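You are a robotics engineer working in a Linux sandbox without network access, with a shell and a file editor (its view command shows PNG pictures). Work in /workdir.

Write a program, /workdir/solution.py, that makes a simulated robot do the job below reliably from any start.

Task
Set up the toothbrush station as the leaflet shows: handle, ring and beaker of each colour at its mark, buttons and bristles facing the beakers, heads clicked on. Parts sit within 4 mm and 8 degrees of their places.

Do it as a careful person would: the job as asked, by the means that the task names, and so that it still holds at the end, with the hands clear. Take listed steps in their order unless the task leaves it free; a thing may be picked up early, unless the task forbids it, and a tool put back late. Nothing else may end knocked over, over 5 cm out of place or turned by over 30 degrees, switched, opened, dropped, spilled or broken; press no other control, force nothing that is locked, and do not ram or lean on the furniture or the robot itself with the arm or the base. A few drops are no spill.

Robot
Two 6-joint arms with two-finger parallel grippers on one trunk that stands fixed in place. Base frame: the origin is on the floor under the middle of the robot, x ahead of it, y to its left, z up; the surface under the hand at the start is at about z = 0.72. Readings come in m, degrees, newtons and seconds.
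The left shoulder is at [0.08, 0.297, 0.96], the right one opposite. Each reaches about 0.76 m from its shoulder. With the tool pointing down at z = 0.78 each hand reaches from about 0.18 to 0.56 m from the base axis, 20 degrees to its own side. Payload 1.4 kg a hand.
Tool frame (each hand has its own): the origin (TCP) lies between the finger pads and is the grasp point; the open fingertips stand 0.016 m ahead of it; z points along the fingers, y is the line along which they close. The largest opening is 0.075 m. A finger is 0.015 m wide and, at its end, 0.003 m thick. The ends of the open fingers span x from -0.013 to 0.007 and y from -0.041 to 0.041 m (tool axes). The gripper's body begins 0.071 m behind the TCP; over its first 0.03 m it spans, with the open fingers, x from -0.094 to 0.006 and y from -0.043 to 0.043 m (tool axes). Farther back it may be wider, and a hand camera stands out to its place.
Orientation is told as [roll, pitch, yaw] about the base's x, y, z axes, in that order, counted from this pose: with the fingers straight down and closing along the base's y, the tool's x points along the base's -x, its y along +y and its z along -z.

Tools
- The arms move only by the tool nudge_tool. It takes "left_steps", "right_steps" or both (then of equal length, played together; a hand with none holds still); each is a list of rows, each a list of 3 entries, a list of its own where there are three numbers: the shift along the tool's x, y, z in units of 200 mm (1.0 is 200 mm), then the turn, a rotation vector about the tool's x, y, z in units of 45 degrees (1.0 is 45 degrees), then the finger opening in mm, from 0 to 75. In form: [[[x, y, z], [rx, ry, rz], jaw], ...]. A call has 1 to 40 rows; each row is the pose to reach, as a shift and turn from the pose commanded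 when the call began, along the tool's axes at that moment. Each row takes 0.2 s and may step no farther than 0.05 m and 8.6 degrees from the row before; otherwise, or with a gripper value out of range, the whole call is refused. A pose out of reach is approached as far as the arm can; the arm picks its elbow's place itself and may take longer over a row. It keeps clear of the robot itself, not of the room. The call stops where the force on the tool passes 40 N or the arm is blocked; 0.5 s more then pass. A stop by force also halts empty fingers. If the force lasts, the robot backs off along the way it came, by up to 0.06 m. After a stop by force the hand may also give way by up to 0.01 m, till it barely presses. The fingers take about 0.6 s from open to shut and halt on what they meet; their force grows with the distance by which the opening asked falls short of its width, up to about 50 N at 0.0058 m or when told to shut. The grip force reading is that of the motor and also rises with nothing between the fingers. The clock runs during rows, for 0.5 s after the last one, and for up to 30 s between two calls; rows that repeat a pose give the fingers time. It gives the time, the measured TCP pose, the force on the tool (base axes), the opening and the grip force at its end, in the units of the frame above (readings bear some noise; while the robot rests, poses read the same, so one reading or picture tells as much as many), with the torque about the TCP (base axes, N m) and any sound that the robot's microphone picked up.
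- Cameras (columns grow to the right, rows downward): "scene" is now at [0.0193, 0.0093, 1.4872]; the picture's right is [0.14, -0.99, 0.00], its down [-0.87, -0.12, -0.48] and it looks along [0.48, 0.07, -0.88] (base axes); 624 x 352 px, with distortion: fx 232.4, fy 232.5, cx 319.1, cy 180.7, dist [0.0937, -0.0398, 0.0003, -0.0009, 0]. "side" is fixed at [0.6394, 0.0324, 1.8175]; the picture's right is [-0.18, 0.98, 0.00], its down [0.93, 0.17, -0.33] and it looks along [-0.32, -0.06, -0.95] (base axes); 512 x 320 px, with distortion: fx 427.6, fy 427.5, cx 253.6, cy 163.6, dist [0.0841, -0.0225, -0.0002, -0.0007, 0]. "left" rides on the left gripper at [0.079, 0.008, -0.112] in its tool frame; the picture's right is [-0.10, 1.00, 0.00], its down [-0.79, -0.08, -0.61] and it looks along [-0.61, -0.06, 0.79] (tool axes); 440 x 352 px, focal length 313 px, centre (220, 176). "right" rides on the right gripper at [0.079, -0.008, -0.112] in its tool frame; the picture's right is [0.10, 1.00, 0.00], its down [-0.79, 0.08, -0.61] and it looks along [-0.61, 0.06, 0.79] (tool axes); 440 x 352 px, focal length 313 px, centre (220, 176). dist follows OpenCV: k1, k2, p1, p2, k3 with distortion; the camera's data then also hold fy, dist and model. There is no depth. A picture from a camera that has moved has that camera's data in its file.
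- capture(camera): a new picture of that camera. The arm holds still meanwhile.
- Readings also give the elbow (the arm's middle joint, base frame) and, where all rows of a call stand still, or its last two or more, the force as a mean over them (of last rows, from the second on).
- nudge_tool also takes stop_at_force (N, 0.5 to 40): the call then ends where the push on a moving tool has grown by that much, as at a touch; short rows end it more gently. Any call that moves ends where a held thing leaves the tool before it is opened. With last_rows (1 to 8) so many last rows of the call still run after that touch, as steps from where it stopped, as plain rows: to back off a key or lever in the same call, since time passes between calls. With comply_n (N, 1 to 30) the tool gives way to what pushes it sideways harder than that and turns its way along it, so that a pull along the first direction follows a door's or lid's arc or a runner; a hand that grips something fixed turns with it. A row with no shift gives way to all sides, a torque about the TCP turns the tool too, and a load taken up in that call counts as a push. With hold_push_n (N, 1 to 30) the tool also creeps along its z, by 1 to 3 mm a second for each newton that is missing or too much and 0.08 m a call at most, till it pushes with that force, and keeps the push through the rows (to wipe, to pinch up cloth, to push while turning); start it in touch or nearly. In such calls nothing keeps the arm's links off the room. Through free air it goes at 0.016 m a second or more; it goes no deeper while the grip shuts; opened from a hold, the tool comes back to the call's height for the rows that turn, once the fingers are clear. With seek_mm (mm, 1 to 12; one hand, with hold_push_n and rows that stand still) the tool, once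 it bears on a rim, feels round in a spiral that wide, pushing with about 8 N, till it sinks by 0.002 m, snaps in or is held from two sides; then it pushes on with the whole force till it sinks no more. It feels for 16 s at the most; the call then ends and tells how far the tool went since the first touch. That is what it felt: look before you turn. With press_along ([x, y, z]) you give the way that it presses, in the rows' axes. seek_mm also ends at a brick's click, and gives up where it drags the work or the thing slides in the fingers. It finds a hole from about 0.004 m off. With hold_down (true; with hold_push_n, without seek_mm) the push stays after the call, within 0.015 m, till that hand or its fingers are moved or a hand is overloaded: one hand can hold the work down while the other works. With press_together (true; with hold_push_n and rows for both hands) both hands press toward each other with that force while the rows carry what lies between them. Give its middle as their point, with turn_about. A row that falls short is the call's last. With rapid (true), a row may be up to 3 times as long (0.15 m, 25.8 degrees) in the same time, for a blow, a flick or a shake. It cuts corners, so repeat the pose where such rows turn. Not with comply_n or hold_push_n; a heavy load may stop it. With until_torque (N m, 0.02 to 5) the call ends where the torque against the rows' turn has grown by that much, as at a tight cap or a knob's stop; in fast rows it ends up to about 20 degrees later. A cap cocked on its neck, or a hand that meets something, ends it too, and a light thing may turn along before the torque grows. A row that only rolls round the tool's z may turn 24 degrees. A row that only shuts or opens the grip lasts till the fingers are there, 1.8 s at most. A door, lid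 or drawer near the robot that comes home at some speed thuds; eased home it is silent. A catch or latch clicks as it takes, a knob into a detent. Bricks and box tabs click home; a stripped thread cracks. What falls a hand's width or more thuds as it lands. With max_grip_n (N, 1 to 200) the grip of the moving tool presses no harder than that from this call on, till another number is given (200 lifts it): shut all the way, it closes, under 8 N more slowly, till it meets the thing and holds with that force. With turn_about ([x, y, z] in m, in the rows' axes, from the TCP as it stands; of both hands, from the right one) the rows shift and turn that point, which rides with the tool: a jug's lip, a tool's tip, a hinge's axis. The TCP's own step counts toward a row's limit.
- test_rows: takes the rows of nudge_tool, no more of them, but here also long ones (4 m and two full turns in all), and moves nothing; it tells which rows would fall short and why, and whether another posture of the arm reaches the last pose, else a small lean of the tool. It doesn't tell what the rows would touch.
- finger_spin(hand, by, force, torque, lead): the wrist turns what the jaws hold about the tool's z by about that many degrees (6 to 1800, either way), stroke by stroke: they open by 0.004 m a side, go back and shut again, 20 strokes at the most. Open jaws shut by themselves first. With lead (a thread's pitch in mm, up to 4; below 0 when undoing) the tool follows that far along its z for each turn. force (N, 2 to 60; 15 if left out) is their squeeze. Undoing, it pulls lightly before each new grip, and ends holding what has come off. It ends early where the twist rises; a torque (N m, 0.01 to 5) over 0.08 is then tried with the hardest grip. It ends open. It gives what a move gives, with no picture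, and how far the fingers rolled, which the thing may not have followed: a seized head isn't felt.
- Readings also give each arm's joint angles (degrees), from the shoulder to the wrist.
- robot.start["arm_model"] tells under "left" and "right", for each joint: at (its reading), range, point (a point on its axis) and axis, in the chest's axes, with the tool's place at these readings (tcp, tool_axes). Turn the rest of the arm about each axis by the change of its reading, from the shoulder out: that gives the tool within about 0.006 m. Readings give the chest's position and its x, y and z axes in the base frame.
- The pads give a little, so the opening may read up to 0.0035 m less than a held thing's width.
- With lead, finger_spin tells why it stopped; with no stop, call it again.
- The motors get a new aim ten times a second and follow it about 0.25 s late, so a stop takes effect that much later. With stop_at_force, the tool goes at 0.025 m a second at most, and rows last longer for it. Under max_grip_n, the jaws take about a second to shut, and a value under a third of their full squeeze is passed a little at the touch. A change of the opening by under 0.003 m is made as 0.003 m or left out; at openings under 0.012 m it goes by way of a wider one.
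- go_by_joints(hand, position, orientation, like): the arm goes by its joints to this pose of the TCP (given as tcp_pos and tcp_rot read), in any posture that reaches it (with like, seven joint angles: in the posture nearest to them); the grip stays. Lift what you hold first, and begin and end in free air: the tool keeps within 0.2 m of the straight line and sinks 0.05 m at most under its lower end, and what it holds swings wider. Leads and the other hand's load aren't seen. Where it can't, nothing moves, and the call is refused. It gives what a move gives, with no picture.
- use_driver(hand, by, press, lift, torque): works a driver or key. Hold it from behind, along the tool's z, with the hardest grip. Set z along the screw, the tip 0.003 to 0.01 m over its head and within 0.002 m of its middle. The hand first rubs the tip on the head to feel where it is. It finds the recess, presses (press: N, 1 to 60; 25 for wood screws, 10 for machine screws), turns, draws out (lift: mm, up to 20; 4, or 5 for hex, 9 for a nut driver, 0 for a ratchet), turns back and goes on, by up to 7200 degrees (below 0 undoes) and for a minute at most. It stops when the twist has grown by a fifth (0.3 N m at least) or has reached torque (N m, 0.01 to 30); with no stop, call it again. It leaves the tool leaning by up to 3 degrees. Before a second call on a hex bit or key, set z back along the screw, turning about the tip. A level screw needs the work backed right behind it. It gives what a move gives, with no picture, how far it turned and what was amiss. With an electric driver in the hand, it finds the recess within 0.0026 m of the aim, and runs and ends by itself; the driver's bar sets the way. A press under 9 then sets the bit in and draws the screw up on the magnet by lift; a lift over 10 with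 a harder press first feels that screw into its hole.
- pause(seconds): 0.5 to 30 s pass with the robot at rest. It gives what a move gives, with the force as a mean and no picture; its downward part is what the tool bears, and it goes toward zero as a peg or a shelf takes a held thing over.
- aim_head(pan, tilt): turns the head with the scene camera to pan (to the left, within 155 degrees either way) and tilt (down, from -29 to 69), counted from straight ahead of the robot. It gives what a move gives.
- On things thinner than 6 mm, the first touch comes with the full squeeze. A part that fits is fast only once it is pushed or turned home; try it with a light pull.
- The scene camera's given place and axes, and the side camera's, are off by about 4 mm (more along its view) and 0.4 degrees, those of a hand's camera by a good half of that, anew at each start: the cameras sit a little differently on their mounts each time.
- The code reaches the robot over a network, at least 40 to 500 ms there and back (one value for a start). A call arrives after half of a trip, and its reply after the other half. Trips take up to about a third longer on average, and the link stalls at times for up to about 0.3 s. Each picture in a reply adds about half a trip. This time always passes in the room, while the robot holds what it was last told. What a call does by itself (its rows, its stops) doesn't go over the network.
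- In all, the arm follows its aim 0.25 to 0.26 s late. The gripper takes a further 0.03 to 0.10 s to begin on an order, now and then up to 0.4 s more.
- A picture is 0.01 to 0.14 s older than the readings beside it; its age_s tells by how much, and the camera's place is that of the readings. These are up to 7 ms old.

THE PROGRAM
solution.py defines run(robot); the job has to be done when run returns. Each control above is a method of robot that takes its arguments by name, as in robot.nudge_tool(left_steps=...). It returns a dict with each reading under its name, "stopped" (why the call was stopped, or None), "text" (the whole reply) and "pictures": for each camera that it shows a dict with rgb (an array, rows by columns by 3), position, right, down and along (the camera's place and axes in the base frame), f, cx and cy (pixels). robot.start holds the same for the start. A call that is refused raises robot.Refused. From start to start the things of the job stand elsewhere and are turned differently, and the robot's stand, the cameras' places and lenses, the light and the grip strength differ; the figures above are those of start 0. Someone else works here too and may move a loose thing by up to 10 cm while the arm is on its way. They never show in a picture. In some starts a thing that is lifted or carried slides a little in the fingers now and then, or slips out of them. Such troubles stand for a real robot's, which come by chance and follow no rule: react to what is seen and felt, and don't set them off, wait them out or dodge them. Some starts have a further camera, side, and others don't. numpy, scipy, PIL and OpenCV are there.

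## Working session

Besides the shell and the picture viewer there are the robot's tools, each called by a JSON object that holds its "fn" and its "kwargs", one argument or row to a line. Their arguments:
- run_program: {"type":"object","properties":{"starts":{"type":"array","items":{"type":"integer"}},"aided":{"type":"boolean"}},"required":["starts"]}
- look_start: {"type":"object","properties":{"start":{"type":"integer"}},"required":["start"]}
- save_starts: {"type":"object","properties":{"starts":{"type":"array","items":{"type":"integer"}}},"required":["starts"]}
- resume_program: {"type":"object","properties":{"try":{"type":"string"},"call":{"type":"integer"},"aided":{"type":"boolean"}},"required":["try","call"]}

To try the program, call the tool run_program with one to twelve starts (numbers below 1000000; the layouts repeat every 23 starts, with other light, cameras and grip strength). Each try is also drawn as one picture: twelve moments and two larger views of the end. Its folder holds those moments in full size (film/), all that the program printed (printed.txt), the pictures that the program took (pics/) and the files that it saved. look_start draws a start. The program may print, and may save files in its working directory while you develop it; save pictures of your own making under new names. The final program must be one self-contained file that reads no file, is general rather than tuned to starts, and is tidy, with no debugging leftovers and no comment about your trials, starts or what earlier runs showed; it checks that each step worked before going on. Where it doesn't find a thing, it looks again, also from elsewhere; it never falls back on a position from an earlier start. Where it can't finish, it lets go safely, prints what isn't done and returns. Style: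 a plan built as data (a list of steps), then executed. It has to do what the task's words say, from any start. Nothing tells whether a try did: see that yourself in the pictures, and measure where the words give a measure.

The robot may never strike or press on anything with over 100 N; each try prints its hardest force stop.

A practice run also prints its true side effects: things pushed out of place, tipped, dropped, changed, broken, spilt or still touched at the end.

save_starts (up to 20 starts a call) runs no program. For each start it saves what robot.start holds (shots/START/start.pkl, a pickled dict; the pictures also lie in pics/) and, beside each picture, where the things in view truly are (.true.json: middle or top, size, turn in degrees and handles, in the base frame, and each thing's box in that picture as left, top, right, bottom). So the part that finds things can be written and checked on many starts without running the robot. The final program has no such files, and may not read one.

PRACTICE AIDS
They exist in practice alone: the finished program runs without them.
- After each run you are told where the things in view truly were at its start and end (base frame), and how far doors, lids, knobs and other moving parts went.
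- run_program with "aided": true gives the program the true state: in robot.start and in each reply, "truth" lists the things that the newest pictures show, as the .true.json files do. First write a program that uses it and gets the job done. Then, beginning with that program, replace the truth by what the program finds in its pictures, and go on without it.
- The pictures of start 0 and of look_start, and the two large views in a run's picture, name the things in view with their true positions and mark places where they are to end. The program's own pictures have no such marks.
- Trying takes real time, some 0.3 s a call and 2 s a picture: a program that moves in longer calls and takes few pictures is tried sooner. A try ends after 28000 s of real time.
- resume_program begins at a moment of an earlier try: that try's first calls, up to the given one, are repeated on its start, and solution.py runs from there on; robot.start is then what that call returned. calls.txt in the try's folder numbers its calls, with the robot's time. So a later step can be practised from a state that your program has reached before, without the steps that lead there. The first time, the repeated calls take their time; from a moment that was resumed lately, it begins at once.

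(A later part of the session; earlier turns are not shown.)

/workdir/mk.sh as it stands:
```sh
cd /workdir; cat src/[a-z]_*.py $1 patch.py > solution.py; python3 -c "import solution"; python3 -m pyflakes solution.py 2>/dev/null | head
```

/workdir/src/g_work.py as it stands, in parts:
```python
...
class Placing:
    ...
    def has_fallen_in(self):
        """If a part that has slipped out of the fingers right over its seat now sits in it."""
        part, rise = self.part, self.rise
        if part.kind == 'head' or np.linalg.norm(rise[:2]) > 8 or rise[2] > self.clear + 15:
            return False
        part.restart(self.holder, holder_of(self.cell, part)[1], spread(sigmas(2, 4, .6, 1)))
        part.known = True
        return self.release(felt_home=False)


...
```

```bash
cd /workdir && sed -i 's/np.linalg.norm(rise\[:2\]) > 8 or rise\[2\] > self.clear + 15/np.linalg.norm(rise[:2]) > 20 or rise[2] > self.clear + 15/' src/g_work.py && grep -n "> 20 or rise" src/g_work.py; ls runs | grep -E '^0(2[5-9]|3|4)' | wc -l; grep -E '^!.*(slipped|slid in|shifted)' runs/0[234]*/say.txt | grep -v '^runs/04[36]' | cut -c1-140; echo; grep -c "   slid " runs/04[24]*/say.txt | tr '\n' ' '
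```

```text
535:        if part.kind == 'head' or np.linalg.norm(rise[:2]) > 20 or rise[2] > self.clear + 15:
112
runs/021_start3/say.txt:! set in the blue ring the blue ring slipped out of the fingers #60
runs/023_start42/say.txt:! set in the green ring the green ring slipped out of the fingers #213
runs/028_start134/say.txt:! set in the green ring the green ring slipped out of the fingers #288
runs/028_start134/say.txt:! set in the green ring the green ring slipped out of the fingers #386
runs/028_start134/say.txt:! set in the green ring the green ring slipped out of the fingers #453
runs/028_start134/say.txt:! set in the green ring the green ring slipped out of the fingers #576
runs/032_start19/say.txt:! the green ring slipped out of the fingers
runs/032_start203/say.txt:! the green ring slipped out of the fingers
runs/032_start226/say.txt:! the green ring slipped out of the fingers
runs/032_start249/say.txt:! the green ring slipped out of the fingers
runs/033_start19/say.txt:! the green ring slipped out of the fingers
runs/033_start203/say.txt:! the green ring slipped out of the fingers
runs/033_start226/say.txt:! the green ring slipped out of the fingers
runs/039_start302/say.txt:! turn the base to the front the base slipped out of the fingers #39
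runs/039_start308/say.txt:! turn the base to the front the base slipped out of the fingers #45
runs/039_start317/say.txt:! turn the base to the front the base slipped out of the fingers #57
runs/041_start340/say.txt:! set in the blue ring the blue ring slipped out of the fingers #201
runs/042_start404/say.txt:! set in the mint dispenser the mint dispenser slipped out of the fingers #461
runs/044_start475/say.txt:! set in the pink handle the pink handle slid in the fingers #84
runs/044_start477/say.txt:! set in the orange dispenser the orange dispenser slipped out of the fingers #552
runs/044_start482/say.txt:! set in the green ring the green ring slipped out of the fingers #298
runs/044_start482/say.txt:! set in the pink beaker the pink beaker slid in the fingers #719

runs/042_start400/say.txt:0 runs/042_start403/say.txt:0 runs/042_start404/say.txt:0 runs/042_start409/say.txt:0 runs/042_start414/say.txt:0 runs/042_start415/say.txt:0 runs/042_start416/say.txt:0 runs/042_start420/say.txt:0 runs/042_start424/say.txt:0 runs/042_start428/say.txt:0 runs/042_start429/say.txt:0 runs/042_start432/say.txt:0 runs/044_start460/say.txt:0 runs/044_start463/say.txt:0 runs/044_start464/say.txt:1 runs/044_start465/say.txt:1 runs/044_start467/say.txt:2 runs/044_start468/say.txt:1 runs/044_start471/say.txt:1 runs/044_start475/say.txt:2 runs/044_start476/say.txt:0 runs/044_start477/say.txt:0 runs/044_start481/say.txt:1 runs/044_start482/say.txt:1 
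```

```bash
cd /workdir && grep -B8 -A14 'orange dispenser slipped out' runs/044_start477/say.txt | cut -c1-200 | grep -v vantage; echo ......; grep -B8 -A12 'mint dispenser slipped out' runs/042_start404/say.txt | cut -c1-200 | grep -v vantage; echo ....;  grep -B8 -A12 'blue ring slipped out' runs/041_start340/say.txt | cut -c1-200 | grep -v vantage; grep -h "   slid " runs/044*/say.txt
```

```text
== set in the orange dispenser 0 1233s
 #542 v160 R: right tray n156 0.94 x3 d1.9
   grasp 97 68 430.13134968744896 -340.0
 #544 v161 R: orange dispenser n132 0.78 x7 d3.6
 #547 v162 R: orange dispenser n143 0.94 x6 d2.1
   miss [ 0.9 -1.1  0.7] width 23.3 21.7
   #552 STOPPED stopped in row 7 (right hand): the held thing left the tool; the commanded pose is now the measured one
! set in the orange dispenser the orange dispenser slipped out of the fingers #552
== set in the orange dispenser 1 1264s
 #555 v163 R: 
    found orange dispenser [ 631.9 -286.2  722.6] -97 err [ 4.9  4.8 -2.4]
 #557 v164 R: right tray n184 0.95 x1 d1.1
   grasp 97 68 437.1675905318201 10.0
 #559 v165 R: orange dispenser n136 0.96 x6 d4.0
 #562 v166 R: orange dispenser n165 0.63 x9/n167 0.65 x5 d2.2
   miss [ 1.1 -0.2 -0.1] width 22.4 21.7
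   lifted lag 7.9
 #566 v167 R: orange dispenser n158 0.95 x3 d2.7
 #568 v168 L: base n401 0.98 x1 d0.7; blue handle n89 0.90 x1 d0.5; pink handle n68 0.96 x0 d0.1; green handle n57 0.95 x0 d0.1; yellow handle n49 0.92 x0 d0.2; orange dispenser n25 0.64 x1/n26 0.69 x
......
== set in the mint dispenser 0 1059s
 #454 v143 R: base n201 0.75 x2 d1.5; right tray n156 0.99 x1 d0.6
   grasp 97 62 94.4590389622663 -10.0
 #456 v144 R: mint dispenser n123 0.62 x2/n101 0.19 x1 d5.4
 #459 v145 R: mint dispenser MISS n166 0.59 x6/n165 0.41 x3 d2.9
   miss [-0.1  0.  -0.1] width 23.1 21.7
   #461 STOPPED stopped in row 6 (right hand): the held thing left the tool; the commanded pose is now the measured one
! set in the mint dispenser the mint dispenser slipped out of the fingers #461
== set in the mint dispenser 1 1082s
 #464 v146 R: 
    found mint dispenser [ 580.  -391.3  723.6] -92 err [ 2.  -1.3 -1.4]
 #466 v147 R: base n198 0.80 x2 d1.5; right tray n182 0.99 x0 d0.3
   grasp 97 68 102.61536789122053 -10.0
 #468 v148 R: mint dispenser n135 0.97 x4 d2.5
 #471 v149 R: mint dispenser n168 0.65 x10/n172 0.12 x0 d1.7
   miss [ 0.3  0.2 -0.2] width 21.8 21.7
   lifted lag 7.6
 #475 v150 R: mint dispenser n151 0.93 x10 d2.7
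....
   lifted lag 1.7
 #194 v62 L: blue ring n27 1.00 x2 d1.5
 #196 v63 R: blue handle n82 0.96 x1 d1.2; pink handle n81 0.94 x0 d0.4; green handle n76 0.93 x0 d0.2
 #199 v64 L: base n439 1.00 x0 d0.7; blue handle n41 0.88 x0 d0.1; pink handle n65 0.78 x1 d0.2; blue ring n20 0.75 x0 d0.6
 #200 v65 R: 
   #201 STOPPED stopped in row 7 (left hand): the held thing left the tool; the commanded pose is now the measured one
   #201 SOUND ['heard: thud']
! set in the blue ring the blue ring slipped out of the fingers #201
== set in the blue ring 1 458s
 #203 v66 L: base n490 0.80 x0 d0.5
 #205 v67 L: base n395 0.92 x0 d0.2
 #207 v68 L: base n538 0.92 x1 d1.0
 #209 v69 L: 
 #211 v70 L: base n202 0.90 x0 d0.3
   slid blue handle [ 2.  -0.  -0.   0.   0.3  2.4]
   slid green beaker [-0.7 -0.1  0.3  0.3 -1.7  1.1]
   slid mint dispenser [ 1.1  0.2  0.   0.3 -2.5 -1. ]
   slid orange dispenser [ 1.2  0.  -0.   0.4  4.  -0.1]
   slid green beaker [-4.2 -0.8  0.   0.3 -1.6  1.1]
   slid orange dispenser [ 0.5 -0.1  0.   0.1  0.4 -2.1]
   slid pink handle [  2.5  -0.2  -0.5   0.3   8.9 -11.3]
   slid orange dispenser [-1.   0.5  0.1 -2.5 -5.1 -0.3]
   slid green beaker [ 3.  -0.1 -0.1 -0.3  2.5 -0.2]
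   slid yellow handle [  4.    0.    0.1   0.1   8.8 -35.3]
```

```bash
cd /workdir && grep -A45 'blue ring slipped out' runs/041_start340/say.txt | cut -c1-160 | grep -v vantage | tail -32; cat runs/041_start340/printed.txt | tail -5; ls runs/041_start340
```

```text
! set in the blue ring the blue ring slipped out of the fingers #201
== set in the blue ring 1 458s
 #203 v66 L: base n490 0.80 x0 d0.5
 #205 v67 L: base n395 0.92 x0 d0.2
 #207 v68 L: base n538 0.92 x1 d1.0
 #209 v69 L: 
 #211 v70 L: base n202 0.90 x0 d0.3
 #213 v71 L: 
 #215 v72 L: 
 #217 v73 L: base n197 0.80 x0 d0.6
 #219 v74 L: base n142 0.89 x1 d1.0
 #221 v75 L: 
 #223 v76 L: base n333 0.90 x0 d0.3
 #225 v77 L: 
 #227 v78 L: base n301 0.93 x0 d0.6
! set in the blue ring the blue ring is not to be seen #227
== set in the blue ring 2 505s
 #229 v79 L: base n249 0.85 x0 d0.5
 #231 v80 L: base n321 0.93 x0 d0.3
 #233 v81 L: 
 #235 v82 L: base n150 0.80 x1 d1.2
 #237 v83 L: base n201 0.92 x2 d1.6
 #239 v84 L: 
 #241 v85 L: 
 #243 v86 L: base n389 0.91 x0 d0.5
Not done: set in the blue ring (there is no clear way to the blue ring)
real 1081s cpu 58s
calls.txt
film
film.png
log.pkl
pics
printed.txt
say.txt
solution.py
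```

```bash
cd /workdir && grep -A95 'blue ring slipped out' runs/041_start340/say.txt | cut -c1-160 | grep -v vantage | grep -E '^(!|==|    found)' | head -30; python3 - <<'EOF'
from PIL import Image
im=Image.open('runs/041_start340/film.png'); print(im.size)
EOF
```

```text
! set in the blue ring the blue ring slipped out of the fingers #201
== set in the blue ring 1 458s
! set in the blue ring the blue ring is not to be seen #227
== set in the blue ring 2 505s
! set in the blue ring the blue ring is not to be seen #253
== set in the pink ring 0 544s
== set in the green ring 0 623s
(1280, 1000)
```

View /workdir/runs/041_start340/film.png

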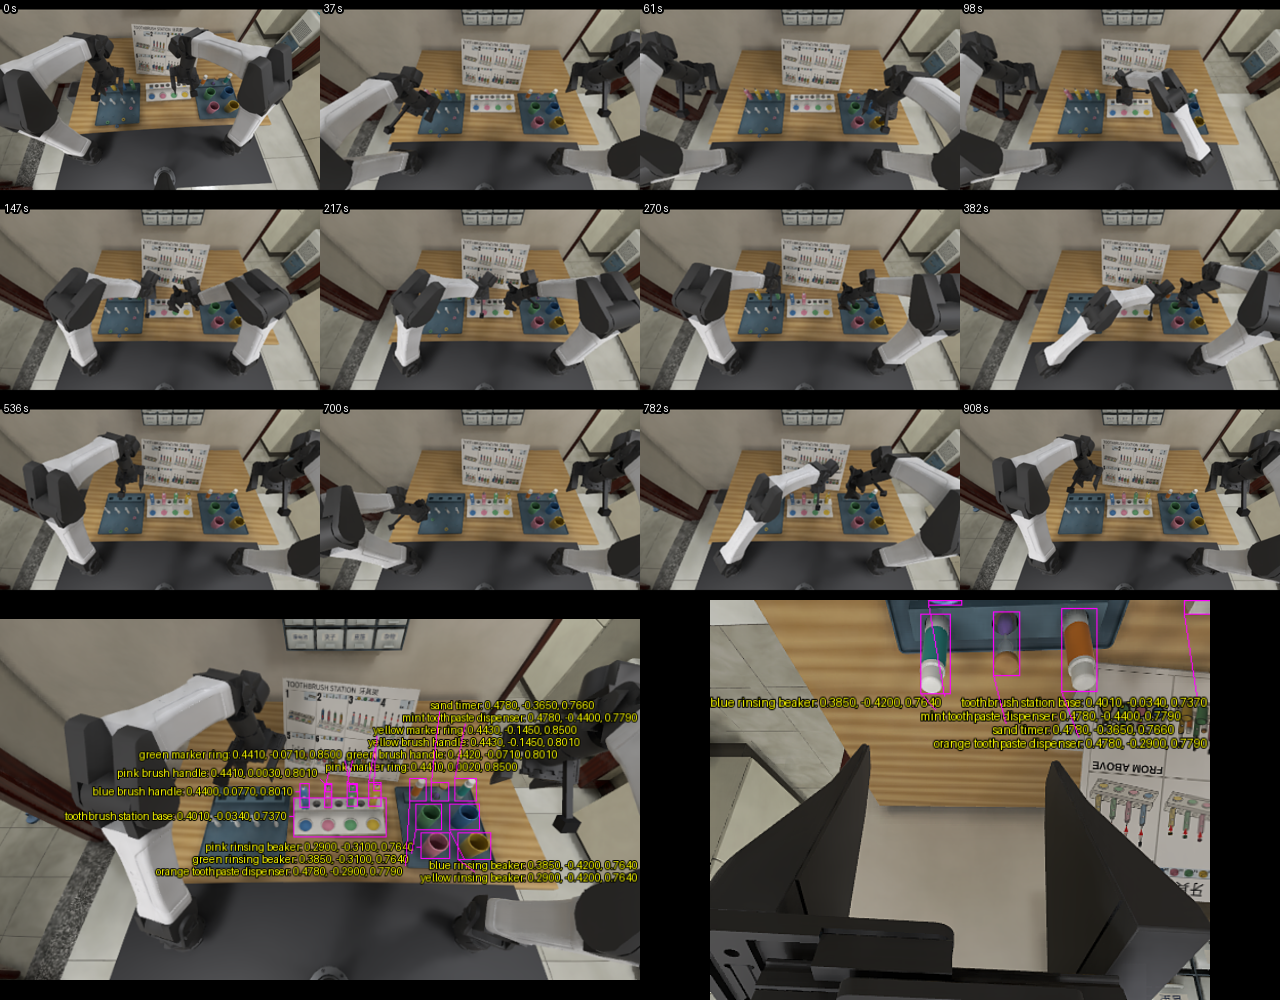

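```bash
cd /workdir && sh mk.sh
```

```text
(no output)
```

{"fn": "run_program", "kwargs": {
  "starts": [507,508,512,515,516,518,519,520,524,525,526,528],
  "aided": true
}}

```text
start 507: the program ran to its end; ended at 1782 s after 747 calls; force stops 0; side effects: none; picture: runs/047_start507/film.png
truly, at the start (base frame, m): toothbrush station base middle [0.38, -0.003, 0.737], turned -121.0 degrees; blue brush handle middle [0.466, 0.283, 0.796], turned -88.0 degrees; blue marker ring middle [0.246, 0.348, 0.729], turned -158.0 degrees; pink brush handle middle [0.462, 0.407, 0.796], turned -88.0 degrees; pink marker ring middle [0.276, 0.236, 0.729], turned 62.0 degrees; green brush handle middle [0.468, 0.221, 0.796], turned -88.0 degrees; green marker ring middle [0.306, 0.377, 0.729], turned 146.0 degrees; yellow brush handle middle [0.464, 0.345, 0.796], turned -88.0 degrees; yellow marker ring middle [0.326, 0.269, 0.729], turned 9.0 degrees; blue rinsing beaker middle [0.39, -0.371, 0.764], turned -86.0 degrees; pink rinsing beaker middle [0.287, -0.268, 0.764], turned -86.0 degrees; green rinsing beaker middle [0.382, -0.262, 0.764], turned -86.0 degrees; yellow rinsing beaker middle [0.295, -0.378, 0.764], turned -86.0 degrees; mint toothpaste dispenser middle [0.484, -0.385, 0.779], turned -86.0 degrees; sand timer middle [0.479, -0.31, 0.766], turned -86.0 degrees; orange toothpaste dispenser middle [0.474, -0.236, 0.779], turned -86.0 degrees
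truly, at the end (base frame, m): toothbrush station base middle [0.377, -0.004, 0.737], turned -90.0 degrees; blue brush handle middle [0.417, 0.107, 0.801], turned -90.0 degrees; blue marker ring middle [0.417, 0.107, 0.85], turned -79.0 degrees; pink brush handle middle [0.417, 0.034, 0.801], turned -90.0 degrees; pink marker ring middle [0.417, 0.033, 0.85], turned 157.0 degrees; green brush handle middle [0.417, -0.041, 0.801], turned -90.0 degrees; green marker ring middle [0.416, -0.041, 0.85], turned 102.0 degrees; yellow brush handle middle [0.417, -0.115, 0.801], turned -90.0 degrees; yellow marker ring middle [0.417, -0.115, 0.85], turned -52.0 degrees; blue rinsing beaker middle [0.35, 0.107, 0.769], turned -86.0 degrees; pink rinsing beaker middle [0.35, 0.034, 0.769], turned -116.0 degrees; green rinsing beaker middle [0.35, -0.04, 0.769], turned -51.0 degrees; yellow rinsing beaker middle [0.349, -0.115, 0.769], turned -97.0 degrees; mint toothpaste dispenser middle [0.417, 0.071, 0.784], turned -108.0 degrees; sand timer middle [0.417, -0.003, 0.771], turned -155.0 degrees; orange toothpaste dispenser middle [0.417, -0.077, 0.784], turned -69.0 degrees
real 2294s cpu 118s

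start 508: the program ran to its end; ended at 1789 s after 718 calls; force stops 0; side effects: none; picture: runs/047_start508/film.png
truly, at the start (base frame, m): toothbrush station base middle [0.36, -0.054, 0.737], turned -42.0 degrees; blue brush handle middle [0.47, 0.234, 0.796], turned -90.0 degrees; blue marker ring middle [0.336, 0.33, 0.729], turned -155.0 degrees; pink brush handle middle [0.47, 0.358, 0.796], turned -90.0 degrees; pink marker ring middle [0.277, 0.197, 0.729], turned 61.0 degrees; green brush handle middle [0.47, 0.172, 0.796], turned -90.0 degrees; green marker ring middle [0.311, 0.377, 0.729], turned -143.0 degrees; yellow brush handle middle [0.47, 0.296, 0.796], turned -90.0 degrees; yellow marker ring middle [0.34, 0.268, 0.729], turned -12.0 degrees; blue rinsing beaker middle [0.385, -0.42, 0.764], turned -90.0 degrees; pink rinsing beaker middle [0.29, -0.31, 0.764], turned -90.0 degrees; green rinsing beaker middle [0.385, -0.31, 0.764], turned -90.0 degrees; yellow rinsing beaker middle [0.29, -0.42, 0.764], turned -90.0 degrees; mint toothpaste dispenser middle [0.478, -0.44, 0.779], turned -90.0 degrees; sand timer middle [0.478, -0.365, 0.766], turned -90.0 degrees; orange toothpaste dispenser middle [0.478, -0.29, 0.779], turned -90.0 degrees
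truly, at the end (base frame, m): toothbrush station base middle [0.386, -0.048, 0.737], turned -90.0 degrees; blue brush handle middle [0.426, 0.063, 0.801], turned -90.0 degrees; blue marker ring middle [0.426, 0.063, 0.85], turned 174.0 degrees; pink brush handle middle [0.426, -0.011, 0.801], turned -90.0 degrees; pink marker ring middle [0.426, -0.011, 0.85], turned 2.0 degrees; green brush handle middle [0.426, -0.085, 0.801], turned -90.0 degrees; green marker ring middle [0.425, -0.085, 0.85], turned -69.0 degrees; yellow brush handle middle [0.426, -0.159, 0.801], turned -90.0 degrees; yellow marker ring middle [0.426, -0.159, 0.85], turned -67.0 degrees; blue rinsing beaker middle [0.359, 0.062, 0.769], turned -80.0 degrees; pink rinsing beaker middle [0.357, -0.012, 0.769], turned -110.0 degrees; green rinsing beaker middle [0.359, -0.085, 0.769], turned -120.0 degrees; yellow rinsing beaker middle [0.359, -0.158, 0.769], turned -110.0 degrees; mint toothpaste dispenser middle [0.426, 0.027, 0.784], turned -101.0 degrees; sand timer middle [0.427, -0.047, 0.771], turned -39.0 degrees; orange toothpaste dispenser middle [0.426, -0.122, 0.784], turned -55.0 degrees
real 2278s cpu 111s

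start 512: the program ran to its end; ended at 1659 s after 750 calls; force stops 0; side effects: none; picture: runs/047_start512/film.png
truly, at the start (base frame, m): toothbrush station base middle [0.483, -0.061, 0.737], turned 75.0 degrees; blue brush handle middle [0.563, 0.237, 0.796], turned -92.0 degrees; blue marker ring middle [0.365, 0.326, 0.729], turned 59.0 degrees; pink brush handle middle [0.567, 0.361, 0.796], turned -92.0 degrees; pink marker ring middle [0.364, 0.196, 0.729], turned -15.0 degrees; green brush handle middle [0.561, 0.175, 0.796], turned -92.0 degrees; green marker ring middle [0.349, 0.393, 0.729], turned -70.0 degrees; yellow brush handle middle [0.565, 0.299, 0.796], turned -92.0 degrees; yellow marker ring middle [0.416, 0.251, 0.729], turned -138.0 degrees; blue rinsing beaker middle [0.474, -0.422, 0.764], turned -90.0 degrees; pink rinsing beaker middle [0.378, -0.313, 0.764], turned -90.0 degrees; green rinsing beaker middle [0.473, -0.312, 0.764], turned -90.0 degrees; yellow rinsing beaker middle [0.379, -0.423, 0.764], turned -90.0 degrees; mint toothpaste dispenser middle [0.567, -0.442, 0.779], turned -90.0 degrees; sand timer middle [0.567, -0.367, 0.766], turned -90.0 degrees; orange toothpaste dispenser middle [0.566, -0.292, 0.779], turned -90.0 degrees
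truly, at the end (base frame, m): toothbrush station base middle [0.413, -0.032, 0.737], turned -91.0 degrees; blue brush handle middle [0.454, 0.079, 0.801], turned -90.0 degrees; blue marker ring middle [0.453, 0.078, 0.85], turned 62.0 degrees; pink brush handle middle [0.453, 0.004, 0.801], turned -91.0 degrees; pink marker ring middle [0.453, 0.004, 0.85], turned 23.0 degrees; green brush handle middle [0.452, -0.07, 0.801], turned -91.0 degrees; green marker ring middle [0.452, -0.07, 0.85], turned -114.0 degrees; yellow brush handle middle [0.452, -0.143, 0.801], turned -91.0 degrees; yellow marker ring middle [0.452, -0.143, 0.85], turned -169.0 degrees; blue rinsing beaker middle [0.386, 0.079, 0.769], turned -109.0 degrees; pink rinsing beaker middle [0.385, 0.005, 0.769], turned -129.0 degrees; green rinsing beaker middle [0.385, -0.068, 0.769], turned -50.0 degrees; yellow rinsing beaker middle [0.384, -0.142, 0.769], turned -49.0 degrees; mint toothpaste dispenser middle [0.454, 0.042, 0.784], turned -107.0 degrees; sand timer middle [0.453, -0.032, 0.771], turned -40.0 degrees; orange toothpaste dispenser middle [0.452, -0.106, 0.784], turned -72.0 degrees
real 2250s cpu 112s

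start 515: the program ran to its end; ended at 1845 s after 762 calls; force stops 0; side effects: none; picture: runs/047_start515/film.png
truly, at the start (base frame, m): toothbrush station base middle [0.505, 0.104, 0.737], turned -100.0 degrees; blue brush handle middle [0.62, 0.384, 0.796], turned -90.0 degrees; blue marker ring middle [0.44, 0.446, 0.729], turned -90.0 degrees; pink brush handle middle [0.62, 0.508, 0.796], turned -90.0 degrees; pink marker ring middle [0.402, 0.349, 0.729], turned -89.0 degrees; green brush handle middle [0.62, 0.322, 0.796], turned -90.0 degrees; green marker ring middle [0.483, 0.485, 0.729], turned 25.0 degrees; yellow brush handle middle [0.62, 0.446, 0.796], turned -90.0 degrees; yellow marker ring middle [0.468, 0.401, 0.729], turned -70.0 degrees; blue rinsing beaker middle [0.535, -0.27, 0.764], turned -90.0 degrees; pink rinsing beaker middle [0.44, -0.16, 0.764], turned -90.0 degrees; green rinsing beaker middle [0.535, -0.16, 0.764], turned -90.0 degrees; yellow rinsing beaker middle [0.44, -0.27, 0.764], turned -90.0 degrees; mint toothpaste dispenser middle [0.628, -0.29, 0.779], turned -90.0 degrees; sand timer middle [0.628, -0.215, 0.766], turned -90.0 degrees; orange toothpaste dispenser middle [0.628, -0.14, 0.779], turned -90.0 degrees
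truly, at the end (base frame, m): toothbrush station base middle [0.455, 0.111, 0.737], turned -90.0 degrees; blue brush handle middle [0.494, 0.222, 0.801], turned -90.0 degrees; blue marker ring middle [0.494, 0.222, 0.85], turned -68.0 degrees; pink brush handle middle [0.495, 0.148, 0.801], turned -90.0 degrees; pink marker ring middle [0.494, 0.148, 0.85], turned -91.0 degrees; green brush handle middle [0.495, 0.075, 0.801], turned -90.0 degrees; green marker ring middle [0.494, 0.075, 0.85], turned -6.0 degrees; yellow brush handle middle [0.495, 0.001, 0.801], turned -90.0 degrees; yellow marker ring middle [0.495, 0.0, 0.85], turned -68.0 degrees; blue rinsing beaker middle [0.426, 0.223, 0.769], turned -88.0 degrees; pink rinsing beaker middle [0.427, 0.149, 0.769], turned -50.0 degrees; green rinsing beaker middle [0.427, 0.074, 0.769], turned -69.0 degrees; yellow rinsing beaker middle [0.429, 0.001, 0.769], turned 9.0 degrees; mint toothpaste dispenser middle [0.495, 0.186, 0.784], turned -101.0 degrees; sand timer middle [0.495, 0.112, 0.771], turned -140.0 degrees; orange toothpaste dispenser middle [0.495, 0.038, 0.784], turned -71.0 degrees
real 2702s cpu 120s

start 516: the program ran to its end; ended at 1475 s after 660 calls; force stops 0; side effects: none; picture: runs/047_start516/film.png
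truly, at the start (base frame, m): toothbrush station base middle [0.438, 0.1, 0.737], turned -80.0 degrees; blue brush handle middle [0.52, 0.384, 0.796], turned -90.0 degrees; blue marker ring middle [0.328, 0.454, 0.729], turned -70.0 degrees; pink brush handle middle [0.52, 0.508, 0.796], turned -90.0 degrees; pink marker ring middle [0.297, 0.357, 0.729], turned 162.0 degrees; green brush handle middle [0.52, 0.322, 0.796], turned -90.0 degrees; green marker ring middle [0.313, 0.521, 0.729], turned -14.0 degrees; yellow brush handle middle [0.52, 0.446, 0.796], turned -90.0 degrees; yellow marker ring middle [0.382, 0.431, 0.729], turned -158.0 degrees; blue rinsing beaker middle [0.435, -0.27, 0.764], turned -90.0 degrees; pink rinsing beaker middle [0.34, -0.16, 0.764], turned -90.0 degrees; green rinsing beaker middle [0.435, -0.16, 0.764], turned -90.0 degrees; yellow rinsing beaker middle [0.34, -0.27, 0.764], turned -90.0 degrees; mint toothpaste dispenser middle [0.528, -0.29, 0.779], turned -90.0 degrees; sand timer middle [0.528, -0.215, 0.766], turned -90.0 degrees; orange toothpaste dispenser middle [0.528, -0.14, 0.779], turned -90.0 degrees
truly, at the end (base frame, m): toothbrush station base middle [0.438, 0.1, 0.737], turned -80.0 degrees; blue brush handle middle [0.458, 0.216, 0.801], turned -80.0 degrees; blue marker ring middle [0.458, 0.216, 0.85], turned -45.0 degrees; pink brush handle middle [0.471, 0.144, 0.801], turned -80.0 degrees; pink marker ring middle [0.47, 0.143, 0.85], turned 170.0 degrees; green brush handle middle [0.483, 0.07, 0.801], turned -80.0 degrees; green marker ring middle [0.483, 0.07, 0.85], turned -104.0 degrees; yellow brush handle middle [0.496, -0.002, 0.801], turned -80.0 degrees; yellow marker ring middle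 [0.496, -0.003, 0.85], turned -149.0 degrees; blue rinsing beaker middle [0.392, 0.206, 0.769], turned -90.0 degrees; pink rinsing beaker middle [0.404, 0.132, 0.769], turned -10.0 degrees; green rinsing beaker middle [0.417, 0.059, 0.769], turned -42.0 degrees; yellow rinsing beaker middle [0.428, -0.014, 0.769], turned -120.0 degrees; mint toothpaste dispenser middle [0.465, 0.18, 0.784], turned -92.0 degrees; sand timer middle [0.477, 0.108, 0.771], turned -128.0 degrees; orange toothpaste dispenser middle [0.49, 0.035, 0.784], turned -60.0 degrees
real 1965s cpu 101s

start 518: the program ran to its end; ended at 1844 s after 768 calls; force stops 0; side effects: none; picture: runs/047_start518/film.png
truly, at the start (base frame, m): toothbrush station base middle [0.545, 0.096, 0.737], turned -103.0 degrees; blue brush handle middle [0.62, 0.384, 0.796], turned -90.0 degrees; blue marker ring middle [0.417, 0.423, 0.729], turned -81.0 degrees; pink brush handle middle [0.62, 0.508, 0.796], turned -90.0 degrees; pink marker ring middle [0.432, 0.34, 0.729], turned -100.0 degrees; green brush handle middle [0.62, 0.322, 0.796], turned -90.0 degrees; green marker ring middle [0.447, 0.477, 0.729], turned 101.0 degrees; yellow brush handle middle [0.62, 0.446, 0.796], turned -90.0 degrees; yellow marker ring middle [0.461, 0.402, 0.729], turned 162.0 degrees; blue rinsing beaker middle [0.535, -0.27, 0.764], turned -90.0 degrees; pink rinsing beaker middle [0.44, -0.16, 0.764], turned -90.0 degrees; green rinsing beaker middle [0.535, -0.16, 0.764], turned -90.0 degrees; yellow rinsing beaker middle [0.44, -0.27, 0.764], turned -90.0 degrees; mint toothpaste dispenser middle [0.628, -0.29, 0.779], turned -90.0 degrees; sand timer middle [0.628, -0.215, 0.766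], turned -90.0 degrees; orange toothpaste dispenser middle [0.628, -0.14, 0.779], turned -90.0 degrees
truly, at the end (base frame, m): toothbrush station base middle [0.446, 0.094, 0.737], turned -89.0 degrees; blue brush handle middle [0.484, 0.206, 0.801], turned -89.0 degrees; pink brush handle middle [0.485, 0.132, 0.801], turned -89.0 degrees; pink marker ring middle [0.484, 0.132, 0.85], turned -178.0 degrees; green brush handle middle [0.486, 0.058, 0.801], turned -89.0 degrees; yellow brush handle middle [0.487, -0.016, 0.801], turned -89.0 degrees; yellow marker ring middle [0.487, -0.016, 0.85], turned 159.0 degrees; blue rinsing beaker middle [0.417, 0.205, 0.769], turned -78.0 degrees; pink rinsing beaker middle [0.418, 0.131, 0.769], turned -68.0 degrees; green rinsing beaker middle [0.419, 0.058, 0.769], turned -69.0 degrees; yellow rinsing beaker middle [0.419, -0.018, 0.769], turned -69.0 degrees; mint toothpaste dispenser middle [0.485, 0.169, 0.784], turned -108.0 degrees; sand timer middle [0.486, 0.096, 0.771], turned -138.0 degrees; orange toothpaste dispenser middle [0.487, 0.022, 0.784], turned -68.0 degrees; brush head middle [0.485, -0.016, 0.889], turned -87.0 degrees; brush head middle [0.484, 0.058, 0.889], turned -89.0 degrees
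real 2577s cpu 122s

start 519: the program ran to its end; ended at 1669 s after 689 calls; force stops 0; side effects: none; picture: runs/047_start519/film.png
truly, at the start (base frame, m): toothbrush station base middle [0.549, -0.004, 0.737], turned -91.0 degrees; blue brush handle middle [0.57, 0.284, 0.796], turned -90.0 degrees; pink brush handle middle [0.57, 0.408, 0.796], turned -90.0 degrees; pink marker ring middle [0.39, 0.222, 0.729], turned -90.0 degrees; green brush handle middle [0.57, 0.222, 0.796], turned -90.0 degrees; green marker ring middle [0.428, 0.421, 0.729], turned 66.0 degrees; yellow brush handle middle [0.57, 0.346, 0.796], turned -90.0 degrees; yellow marker ring middle [0.437, 0.241, 0.729], turned -43.0 degrees; blue rinsing beaker middle [0.485, -0.37, 0.764], turned -90.0 degrees; pink rinsing beaker middle [0.39, -0.26, 0.764], turned -90.0 degrees; green rinsing beaker middle [0.485, -0.26, 0.764], turned -90.0 degrees; yellow rinsing beaker middle [0.39, -0.37, 0.764], turned -90.0 degrees; mint toothpaste dispenser middle [0.578, -0.39, 0.779], turned -90.0 degrees; sand timer middle [0.578, -0.315, 0.766], turned -90.0 degrees; orange toothpaste dispenser middle [0.578, -0.24, 0.779], turned -90.0 degrees; brush head middle [0.473, 0.408, 0.76], turned -90.0 degrees
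truly, at the end (base frame, m): toothbrush station base middle [0.443, -0.005, 0.737], turned -93.0 degrees; blue brush handle middle [0.49, 0.104, 0.801], turned -93.0 degrees; pink brush handle middle [0.485, 0.03, 0.801], turned -93.0 degrees; green brush handle middle [0.481, -0.044, 0.801], turned -93.0 degrees; green marker ring middle [0.48, -0.044, 0.85], turned 100.0 degrees; yellow brush handle middle [0.477, -0.118, 0.801], turned -93.0 degrees; yellow marker ring middle [0.477, -0.118, 0.85], turned -76.0 degrees; blue rinsing beaker middle [0.423, 0.108, 0.769], turned -114.0 degrees; pink rinsing beaker middle [0.419, 0.034, 0.769], turned -134.0 degrees; green rinsing beaker middle [0.414, -0.039, 0.769], turned -73.0 degrees; yellow rinsing beaker middle [0.41, -0.113, 0.769], turned -83.0 degrees; mint toothpaste dispenser middle [0.488, 0.068, 0.784], turned -103.0 degrees; sand timer middle [0.484, -0.006, 0.771], turned -143.0 degrees; orange toothpaste dispenser middle [0.48, -0.08, 0.784], turned -77.0 degrees; brush head middle [0.475, -0.118, 0.889], turned -91.0 degrees; brush head middle [0.483, 0.03, 0.889], turned -92.0 degrees
real 2106s cpu 101s

start 520: the program ran to its end; ended at 1504 s after 684 calls; force stops 0; side effects: none; picture: runs/047_start520/film.png
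truly, at the start (base frame, m): toothbrush station base middle [0.402, 0.055, 0.737], turned -83.0 degrees; blue brush handle middle [0.47, 0.334, 0.796], turned -90.0 degrees; blue marker ring middle [0.312, 0.399, 0.729], turned -176.0 degrees; pink brush handle middle [0.47, 0.458, 0.796], turned -90.0 degrees; pink marker ring middle [0.29, 0.272, 0.729], turned -90.0 degrees; green brush handle middle [0.47, 0.272, 0.796], turned -90.0 degrees; green marker ring middle [0.331, 0.482, 0.729], turned -29.0 degrees; yellow brush handle middle [0.47, 0.396, 0.796], turned -90.0 degrees; yellow marker ring middle [0.28, 0.347, 0.729], turned -170.0 degrees; blue rinsing beaker middle [0.385, -0.32, 0.764], turned -90.0 degrees; pink rinsing beaker middle [0.29, -0.21, 0.764], turned -90.0 degrees; green rinsing beaker middle [0.385, -0.21, 0.764], turned -90.0 degrees; yellow rinsing beaker middle [0.29, -0.32, 0.764], turned -90.0 degrees; mint toothpaste dispenser middle [0.478, -0.34, 0.779], turned -90.0 degrees; sand timer middle [0.437, -0.152, 0.766], turned 4.0 degrees; orange toothpaste dispenser middle [0.478, -0.19, 0.779], turned -90.0 degrees
truly, at the end (base frame, m): toothbrush station base middle [0.402, 0.055, 0.737], turned -83.0 degrees; blue brush handle middle [0.427, 0.17, 0.801], turned -83.0 degrees; blue marker ring middle [0.427, 0.17, 0.85], turned 166.0 degrees; pink brush handle middle [0.437, 0.097, 0.801], turned -83.0 degrees; pink marker ring middle [0.437, 0.096, 0.85], turned -158.0 degrees; green brush handle middle [0.446, 0.024, 0.801], turned -82.0 degrees; green marker ring middle [0.445, 0.023, 0.85], turned -133.0 degrees; yellow brush handle middle [0.456, -0.05, 0.801], turned -83.0 degrees; yellow marker ring middle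 [0.455, -0.051, 0.85], turned -127.0 degrees; blue rinsing beaker middle [0.36, 0.161, 0.769], turned -113.0 degrees; pink rinsing beaker middle [0.37, 0.088, 0.769], turned -124.0 degrees; green rinsing beaker middle [0.379, 0.015, 0.769], turned -63.0 degrees; yellow rinsing beaker middle [0.388, -0.06, 0.769], turned -124.0 degrees; mint toothpaste dispenser middle [0.433, 0.134, 0.784], turned -112.0 degrees; sand timer middle [0.442, 0.061, 0.771], turned 32.0 degrees; orange toothpaste dispenser middle [0.451, -0.013, 0.784], turned -62.0 degrees
real 2078s cpu 109s

start 524: the program ran to its end; ended at 2188 s after 860 calls; force stops 0; side effects: none; picture: runs/047_start524/film.png
truly, at the start (base frame, m): toothbrush station base middle [0.438, -0.055, 0.737], turned -90.0 degrees; blue brush handle middle [0.47, 0.234, 0.796], turned -90.0 degrees; blue marker ring middle [0.225, 0.268, 0.724], turned -156.0 degrees; pink brush handle middle [0.47, 0.358, 0.796], turned -90.0 degrees; pink marker ring middle [0.335, 0.19, 0.729], turned 117.0 degrees; green brush handle middle [0.47, 0.172, 0.796], turned -90.0 degrees; green marker ring middle [0.25, 0.322, 0.729], turned -126.0 degrees; yellow brush handle middle [0.47, 0.296, 0.796], turned -90.0 degrees; yellow marker ring middle [0.262, 0.231, 0.729], turned 93.0 degrees; blue rinsing beaker middle [0.385, -0.42, 0.764], turned -90.0 degrees; pink rinsing beaker middle [0.29, -0.31, 0.764], turned -90.0 degrees; green rinsing beaker middle [0.385, -0.31, 0.764], turned -90.0 degrees; yellow rinsing beaker middle [0.29, -0.42, 0.764], turned -90.0 degrees; mint toothpaste dispenser middle [0.478, -0.44, 0.779], turned -90.0 degrees; sand timer middle [0.478, -0.365, 0.766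], turned -90.0 degrees; orange toothpaste dispenser middle [0.478, -0.29, 0.779], turned -90.0 degrees
truly, at the end (base frame, m): toothbrush station base middle [0.405, -0.042, 0.737], turned -90.0 degrees; blue brush handle middle [0.444, 0.07, 0.801], turned -89.0 degrees; blue marker ring middle [0.445, 0.07, 0.85], turned -5.0 degrees; pink brush handle middle [0.445, -0.004, 0.801], turned -89.0 degrees; pink marker ring middle [0.444, -0.004, 0.85], turned 149.0 degrees; green brush handle middle [0.446, -0.078, 0.801], turned -90.0 degrees; green marker ring middle [0.445, -0.078, 0.85], turned -76.0 degrees; yellow brush handle middle [0.446, -0.152, 0.801], turned -90.0 degrees; yellow marker ring middle [0.446, -0.152, 0.85], turned 144.0 degrees; blue rinsing beaker middle [0.377, 0.069, 0.769], turned -108.0 degrees; pink rinsing beaker middle [0.378, -0.004, 0.769], turned -109.0 degrees; green rinsing beaker middle [0.379, -0.078, 0.769], turned -140.0 degrees; yellow rinsing beaker middle [0.379, -0.152, 0.769], turned -99.0 degrees; mint toothpaste dispenser middle [0.445, 0.033, 0.784], turned -99.0 degrees; sand timer middle [0.446, -0.041, 0.771], turned -140.0 degrees; orange toothpaste dispenser middle [0.445, -0.115, 0.784], turned -56.0 degrees
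real 2875s cpu 155s

start 525: the program ran to its end; ended at 5208 s after 2260 calls; force stops 0; side effects: station head blue on the floor; picture: runs/047_start525/film.png
truly, at the start (base frame, m): toothbrush station base middle [0.423, 0.049, 0.737], turned -71.0 degrees; blue brush handle middle [0.52, 0.334, 0.796], turned -90.0 degrees; blue marker ring middle [0.299, 0.401, 0.729], turned 140.0 degrees; pink brush handle middle [0.52, 0.458, 0.796], turned -90.0 degrees; pink marker ring middle [0.298, 0.311, 0.729], turned -94.0 degrees; green brush handle middle [0.52, 0.272, 0.796], turned -90.0 degrees; green marker ring middle [0.316, 0.494, 0.73], turned 135.0 degrees; yellow brush handle middle [0.52, 0.396, 0.796], turned -90.0 degrees; yellow marker ring middle [0.367, 0.372, 0.729], turned 20.0 degrees; blue rinsing beaker middle [0.435, -0.32, 0.764], turned -90.0 degrees; pink rinsing beaker middle [0.34, -0.21, 0.764], turned -90.0 degrees; green rinsing beaker middle [0.435, -0.21, 0.764], turned -90.0 degrees; yellow rinsing beaker middle [0.34, -0.32, 0.764], turned -90.0 degrees; mint toothpaste dispenser middle [0.528, -0.34, 0.779], turned -90.0 degrees; sand timer middle [0.528, -0.265, 0.766], turned -90.0 degrees; orange toothpaste dispenser middle [0.528, -0.19, 0.779], turned -90.0 degrees
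truly, at the end (base frame, m): toothbrush station base middle [0.441, -0.007, 0.737], turned -136.0 degrees; blue brush handle middle [0.548, 0.042, 0.801], turned -136.0 degrees; blue marker ring middle [0.548, 0.043, 0.85], turned 108.0 degrees; pink brush handle middle [0.495, -0.009, 0.801], turned -136.0 degrees; pink marker ring middle [0.496, -0.009, 0.85], turned -71.0 degrees; green brush handle middle [0.443, -0.062, 0.801], turned -136.0 degrees; green marker ring middle [0.262, 0.157, 0.734], turned -170.0 degrees; yellow brush handle middle [0.39, -0.113, 0.801], turned -136.0 degrees; yellow marker ring middle [0.554, 0.169, 0.746], turned 78.0 degrees; blue rinsing beaker middle [0.435, -0.341, 0.764], turned -92.0 degrees; pink rinsing beaker middle [0.342, -0.229, 0.764], turned -91.0 degrees; green rinsing beaker middle [0.437, -0.231, 0.764], turned -91.0 degrees; yellow rinsing beaker middle [0.341, -0.336, 0.764], turned -91.0 degrees; mint toothpaste dispenser middle [0.526, -0.365, 0.779], turned -90.0 degrees; sand timer middle [0.529, -0.289, 0.766], turned -91.0 degrees; orange toothpaste dispenser middle [0.529, -0.214, 0.779], turned -91.0 degrees
Not done: set in the green ring (the base is no longer where it was)
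Not done: set in the yellow ring (the yellow ring is no longer where it was)
Not done: set in the mint dispenser (the base is no longer where it was)
Not done: set in the orange dispenser (the base is no longer where it was)
solution.py:1413: RuntimeWarning: overflow encountered in multiply
  self.room = MAP_CELL * (cv2.distanceTransform(free, cv2.DIST_L2, 5)
Not done: set in the blue head (the base is not to be seen)
Not done: set in the pink head (the base is not to be seen)
Not done: set in the green head (its ring is not in place)
Not done: set in the yellow head (its ring is not in place)
Not done: set in the sand timer (the base is not to be seen)
Not done: set in the yellow beaker (the base is not to be seen)
Not done: set in the blue beaker (the base is not to be seen)
Not done: set in the pink beaker (the base is not to be seen)
Not done: set in the green beaker (the base is not to be seen)
real 6316s cpu 639s

start 526: the program ran to its end; ended at 1609 s after 724 calls; force stops 0; side effects: none; picture: runs/047_start526/film.png
truly, at the start (base frame, m): toothbrush station base middle [0.466, 0.01, 0.737], turned -97.0 degrees; blue brush handle middle [0.57, 0.284, 0.796], turned -90.0 degrees; blue marker ring middle [0.355, 0.36, 0.729], turned -81.0 degrees; pink brush handle middle [0.57, 0.408, 0.796], turned -90.0 degrees; pink marker ring middle [0.389, 0.239, 0.729], turned -111.0 degrees; green brush handle middle [0.57, 0.222, 0.796], turned -90.0 degrees; green marker ring middle [0.41, 0.375, 0.729], turned -76.0 degrees; yellow brush handle middle [0.57, 0.346, 0.796], turned -90.0 degrees; yellow marker ring middle [0.423, 0.3, 0.729], turned 156.0 degrees; blue rinsing beaker middle [0.485, -0.37, 0.764], turned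 -90.0 degrees; pink rinsing beaker middle [0.39, -0.26, 0.764], turned -90.0 degrees; green rinsing beaker middle [0.485, -0.26, 0.764], turned -90.0 degrees; yellow rinsing beaker middle [0.39, -0.37, 0.764], turned -90.0 degrees; mint toothpaste dispenser middle [0.578, -0.39, 0.779], turned -90.0 degrees; sand timer middle [0.578, -0.315, 0.766], turned -90.0 degrees; orange toothpaste dispenser middle [0.578, -0.24, 0.779], turned -90.0 degrees
truly, at the end (base frame, m): toothbrush station base middle [0.466, 0.01, 0.737], turned -97.0 degrees; blue brush handle middle [0.52, 0.115, 0.801], turned -98.0 degrees; blue marker ring middle [0.52, 0.115, 0.85], turned -87.0 degrees; pink brush handle middle [0.51, 0.041, 0.801], turned -97.0 degrees; pink marker ring middle [0.51, 0.041, 0.85], turned 174.0 degrees; green brush handle middle [0.501, -0.032, 0.801], turned -97.0 degrees; green marker ring middle [0.5, -0.032, 0.85], turned -78.0 degrees; yellow brush handle middle [0.492, -0.105, 0.801], turned -98.0 degrees; yellow marker ring middle [0.492, -0.106, 0.85], turned 130.0 degrees; blue rinsing beaker middle [0.453, 0.125, 0.769], turned -107.0 degrees; pink rinsing beaker middle [0.444, 0.051, 0.769], turned -107.0 degrees; green rinsing beaker middle [0.434, -0.023, 0.769], turned -77.0 degrees; yellow rinsing beaker middle [0.425, -0.096, 0.769], turned -77.0 degrees; mint toothpaste dispenser middle [0.515, 0.077, 0.784], turned -119.0 degrees; sand timer middle [0.506, 0.005, 0.771], turned -147.0 degrees; orange toothpaste dispenser middle [0.497, -0.068, 0.784], turned -75.0 degrees
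real 2077s cpu 96s

start 528: the program ran to its end; ended at 1719 s after 691 calls; force stops 0; side effects: none; picture: runs/047_start528/film.png
truly, at the start (base frame, m): toothbrush station base middle [0.492, -0.054, 0.737], turned 118.0 degrees; blue brush handle middle [0.559, 0.235, 0.796], turned -88.0 degrees; blue marker ring middle [0.416, 0.265, 0.729], turned 90.0 degrees; pink brush handle middle [0.556, 0.359, 0.796], turned -88.0 degrees; pink marker ring middle [0.344, 0.163, 0.729], turned 103.0 degrees; green brush handle middle [0.561, 0.173, 0.796], turned -88.0 degrees; green marker ring middle [0.41, 0.376, 0.729], turned 6.0 degrees; yellow brush handle middle [0.557, 0.297, 0.796], turned -88.0 degrees; yellow marker ring middle [0.355, 0.24, 0.729], turned 12.0 degrees; blue rinsing beaker middle [0.485, -0.42, 0.764], turned -90.0 degrees; pink rinsing beaker middle [0.39, -0.31, 0.764], turned -90.0 degrees; green rinsing beaker middle [0.485, -0.31, 0.764], turned -90.0 degrees; yellow rinsing beaker middle [0.39, -0.42, 0.764], turned -90.0 degrees; mint toothpaste dispenser middle [0.578, -0.44, 0.779], turned -90.0 degrees; sand timer middle [0.578, -0.365, 0.766], turned -90.0 degrees; orange toothpaste dispenser middle [0.578, -0.29, 0.779], turned -90.0 degrees
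truly, at the end (base frame, m): toothbrush station base middle [0.397, -0.046, 0.737], turned -91.0 degrees; blue brush handle middle [0.439, 0.064, 0.801], turned -91.0 degrees; blue marker ring middle [0.438, 0.064, 0.85], turned 53.0 degrees; pink brush handle middle [0.437, -0.01, 0.801], turned -91.0 degrees; pink marker ring middle [0.438, -0.01, 0.85], turned 112.0 degrees; green brush handle middle [0.436, -0.084, 0.801], turned -91.0 degrees; green marker ring middle [0.435, -0.084, 0.85], turned 71.0 degrees; yellow brush handle middle [0.435, -0.158, 0.801], turned -91.0 degrees; yellow marker ring middle [0.435, -0.158, 0.85], turned -60.0 degrees; blue rinsing beaker middle [0.371, 0.066, 0.769], turned -110.0 degrees; pink rinsing beaker middle [0.37, -0.009, 0.769], turned -90.0 degrees; green rinsing beaker middle [0.368, -0.083, 0.769], turned -70.0 degrees; yellow rinsing beaker middle [0.368, -0.157, 0.769], turned -50.0 degrees; mint toothpaste dispenser middle [0.439, 0.027, 0.784], turned -109.0 degrees; sand timer middle [0.437, -0.047, 0.771], turned -36.0 degrees; orange toothpaste dispenser middle [0.436, -0.12, 0.784], turned -70.0 degrees
real 2161s cpu 100s
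```

```bash
cd /workdir; grep -E '^!' runs/047*/say.txt | grep -v start525 | cut -c1-150; echo; grep -E '^(!|==)|STOPPED|SOUND|overview' runs/047_start525/say.txt | cut -c1-150 | head -90
```

```text
runs/047_start508/say.txt:! set in the green ring the green ring is no longer where it was #244
runs/047_start512/say.txt:! set in the pink ring the pink ring is no longer where it was #222
runs/047_start512/say.txt:! set in the green ring there is too little room at the green ring #299
runs/047_start515/say.txt:! set in the yellow beaker the yellow beaker is no longer where it was #724
runs/047_start524/say.txt:! set in the blue ring there is too little room at the blue ring #201
runs/047_start524/say.txt:! set in the blue ring there is no clear grasp of the blue ring #220
runs/047_start524/say.txt:! set in the blue ring there is no clear grasp of the blue ring #240
runs/047_start524/say.txt:! set in the blue ring there is no clear grasp of the blue ring #419

== find the base 0 0s
overview True [428.8  46.8 720. ] -71 err [ 5.8 -2.2  0. ]
== find the parts 0 31s
== turn the base to the front 0 61s
== set in the blue handle 0 96s
== set in the pink handle 0 166s
== set in the green handle 0 241s
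== set in the yellow handle 0 310s
== set in the blue ring 0 385s
== set in the pink ring 0 466s
== set in the green ring 0 562s
   #274 STOPPED stopped in row 10 (left hand): the held thing left the tool; the commanded pose is now the measured one
! set in the green ring the green ring slipped out of the fingers #276
== set in the green ring 1 626s
   #306 STOPPED stopped in row 9 (left hand): the held thing left the tool; the commanded pose is now the measured one
! set in the green ring the green ring slipped out of the fingers #308
== set in the green ring 2 700s
   #338 STOPPED stopped in row 18 (left hand): the arm was blocked; the commanded pose is now the measured one
! set in the green ring the left hand fell short of its goal #340
== set in the green ring 3 776s
! set in the green ring the base is no longer where it was #343
== set in the green ring 4 782s
overview True [442.1  -7.4 720. ] -92 err [ 7.1 -4.4  0. ]
   #355 STOPPED stopped in row 18 (left hand): the held thing left the tool; the commanded pose is now the measured one
   #355 SOUND ['heard: thud, thud']
! set in the green ring the green ring slipped out of the fingers #355
== set in the yellow ring 0 812s
   #356 SOUND ['heard: thud, thud']
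! set in the yellow ring the yellow ring is no longer where it was #396
== set in the yellow ring 1 877s
! set in the yellow ring the yellow ring is not to be seen #422
== set in the yellow ring 2 922s
! set in the yellow ring the left hand fell short of its goal #436
== set in the blue head 0 957s
! set in the blue head the blue head is no longer where it was #481
== set in the blue head 1 1028s
! set in the blue head there is no clear grasp of the blue head #495
== set in the blue head 2 1051s
! set in the blue head the left hand fell short of its goal #507
== set in the yellow ring 3 1074s
! set in the yellow ring there is no clear way to the yellow ring #534
== set in the yellow ring 4 1120s
! set in the yellow ring there is no clear way to the yellow ring #546
== set in the pink head 0 1142s
! set in the pink head there is no clear grasp of the pink head #548
== set in the pink head 1 1153s
! set in the pink head there is no clear grasp of the pink head #550
== set in the pink head 2 1156s
! set in the pink head there is no clear grasp of the pink head #564
== set in the green ring 5 1176s
   #614 STOPPED stopped in row 10 (left hand): the held thing left the tool; the commanded pose is now the measured one
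   #614 SOUND ['heard: thud']
! set in the green ring the green ring slipped out of the fingers #614
== set in the green ring 6 1266s
! set in the green ring the base is no longer where it was #664
== set in the green head 0 1387s
! set in the green head its ring is not in place #670
== set in the green head 1 1387s
! set in the green head its ring is not in place #670
== set in the green head 2 1387s
! set in the green head its ring is not in place #670
== set in the blue head 3 1387s
overview True [563.4 -22.6 720. ] -120 err [ 86.4 -27.6   0. ]
! set in the blue head the blue head is no longer where it was #688
== set in the blue head 4 1431s
! set in the blue head there is no clear grasp of the blue head #692
== set in the yellow ring 5 1438s
! set in the yellow ring the yellow ring is no longer where it was #696
== set in the yellow ring 6 1448s
! set in the yellow ring the yellow ring is no longer where it was #706
== set in the yellow head 0 1469s
! set in the yellow head its ring is not in place #706
== set in the yellow head 1 1469s
! set in the yellow head its ring is not in place #706
== set in the yellow head 2 1469s
! set in the yellow head its ring is not in place #706
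== set in the pink head 3 1469s
! set in the pink head there is no clear grasp of the pink head #716
== set in the pink head 4 1490s
! set in the pink head the pink head is no longer where it was #721
== set in the green head 3 1501s
! set in the green head its ring is not in place #721
== set in the green head 4 1501s
! set in the green head its ring is not in place #721
== set in the mint dispenser 0 1501s
! set in the mint dispenser the base is no longer where it was #739
== set in the mint dispenser 1 1544s
overview True [563.4 -23.6 720. ] -118 err [ 86.4 -28.6   0. ]
overview True [563.3 -22.8 720. ] -120 err [ 86.3 -27.8   0. ]
overview True [561.8 -20.9 720. ] -119 err [ 84.8 -25.9   0. ]
```

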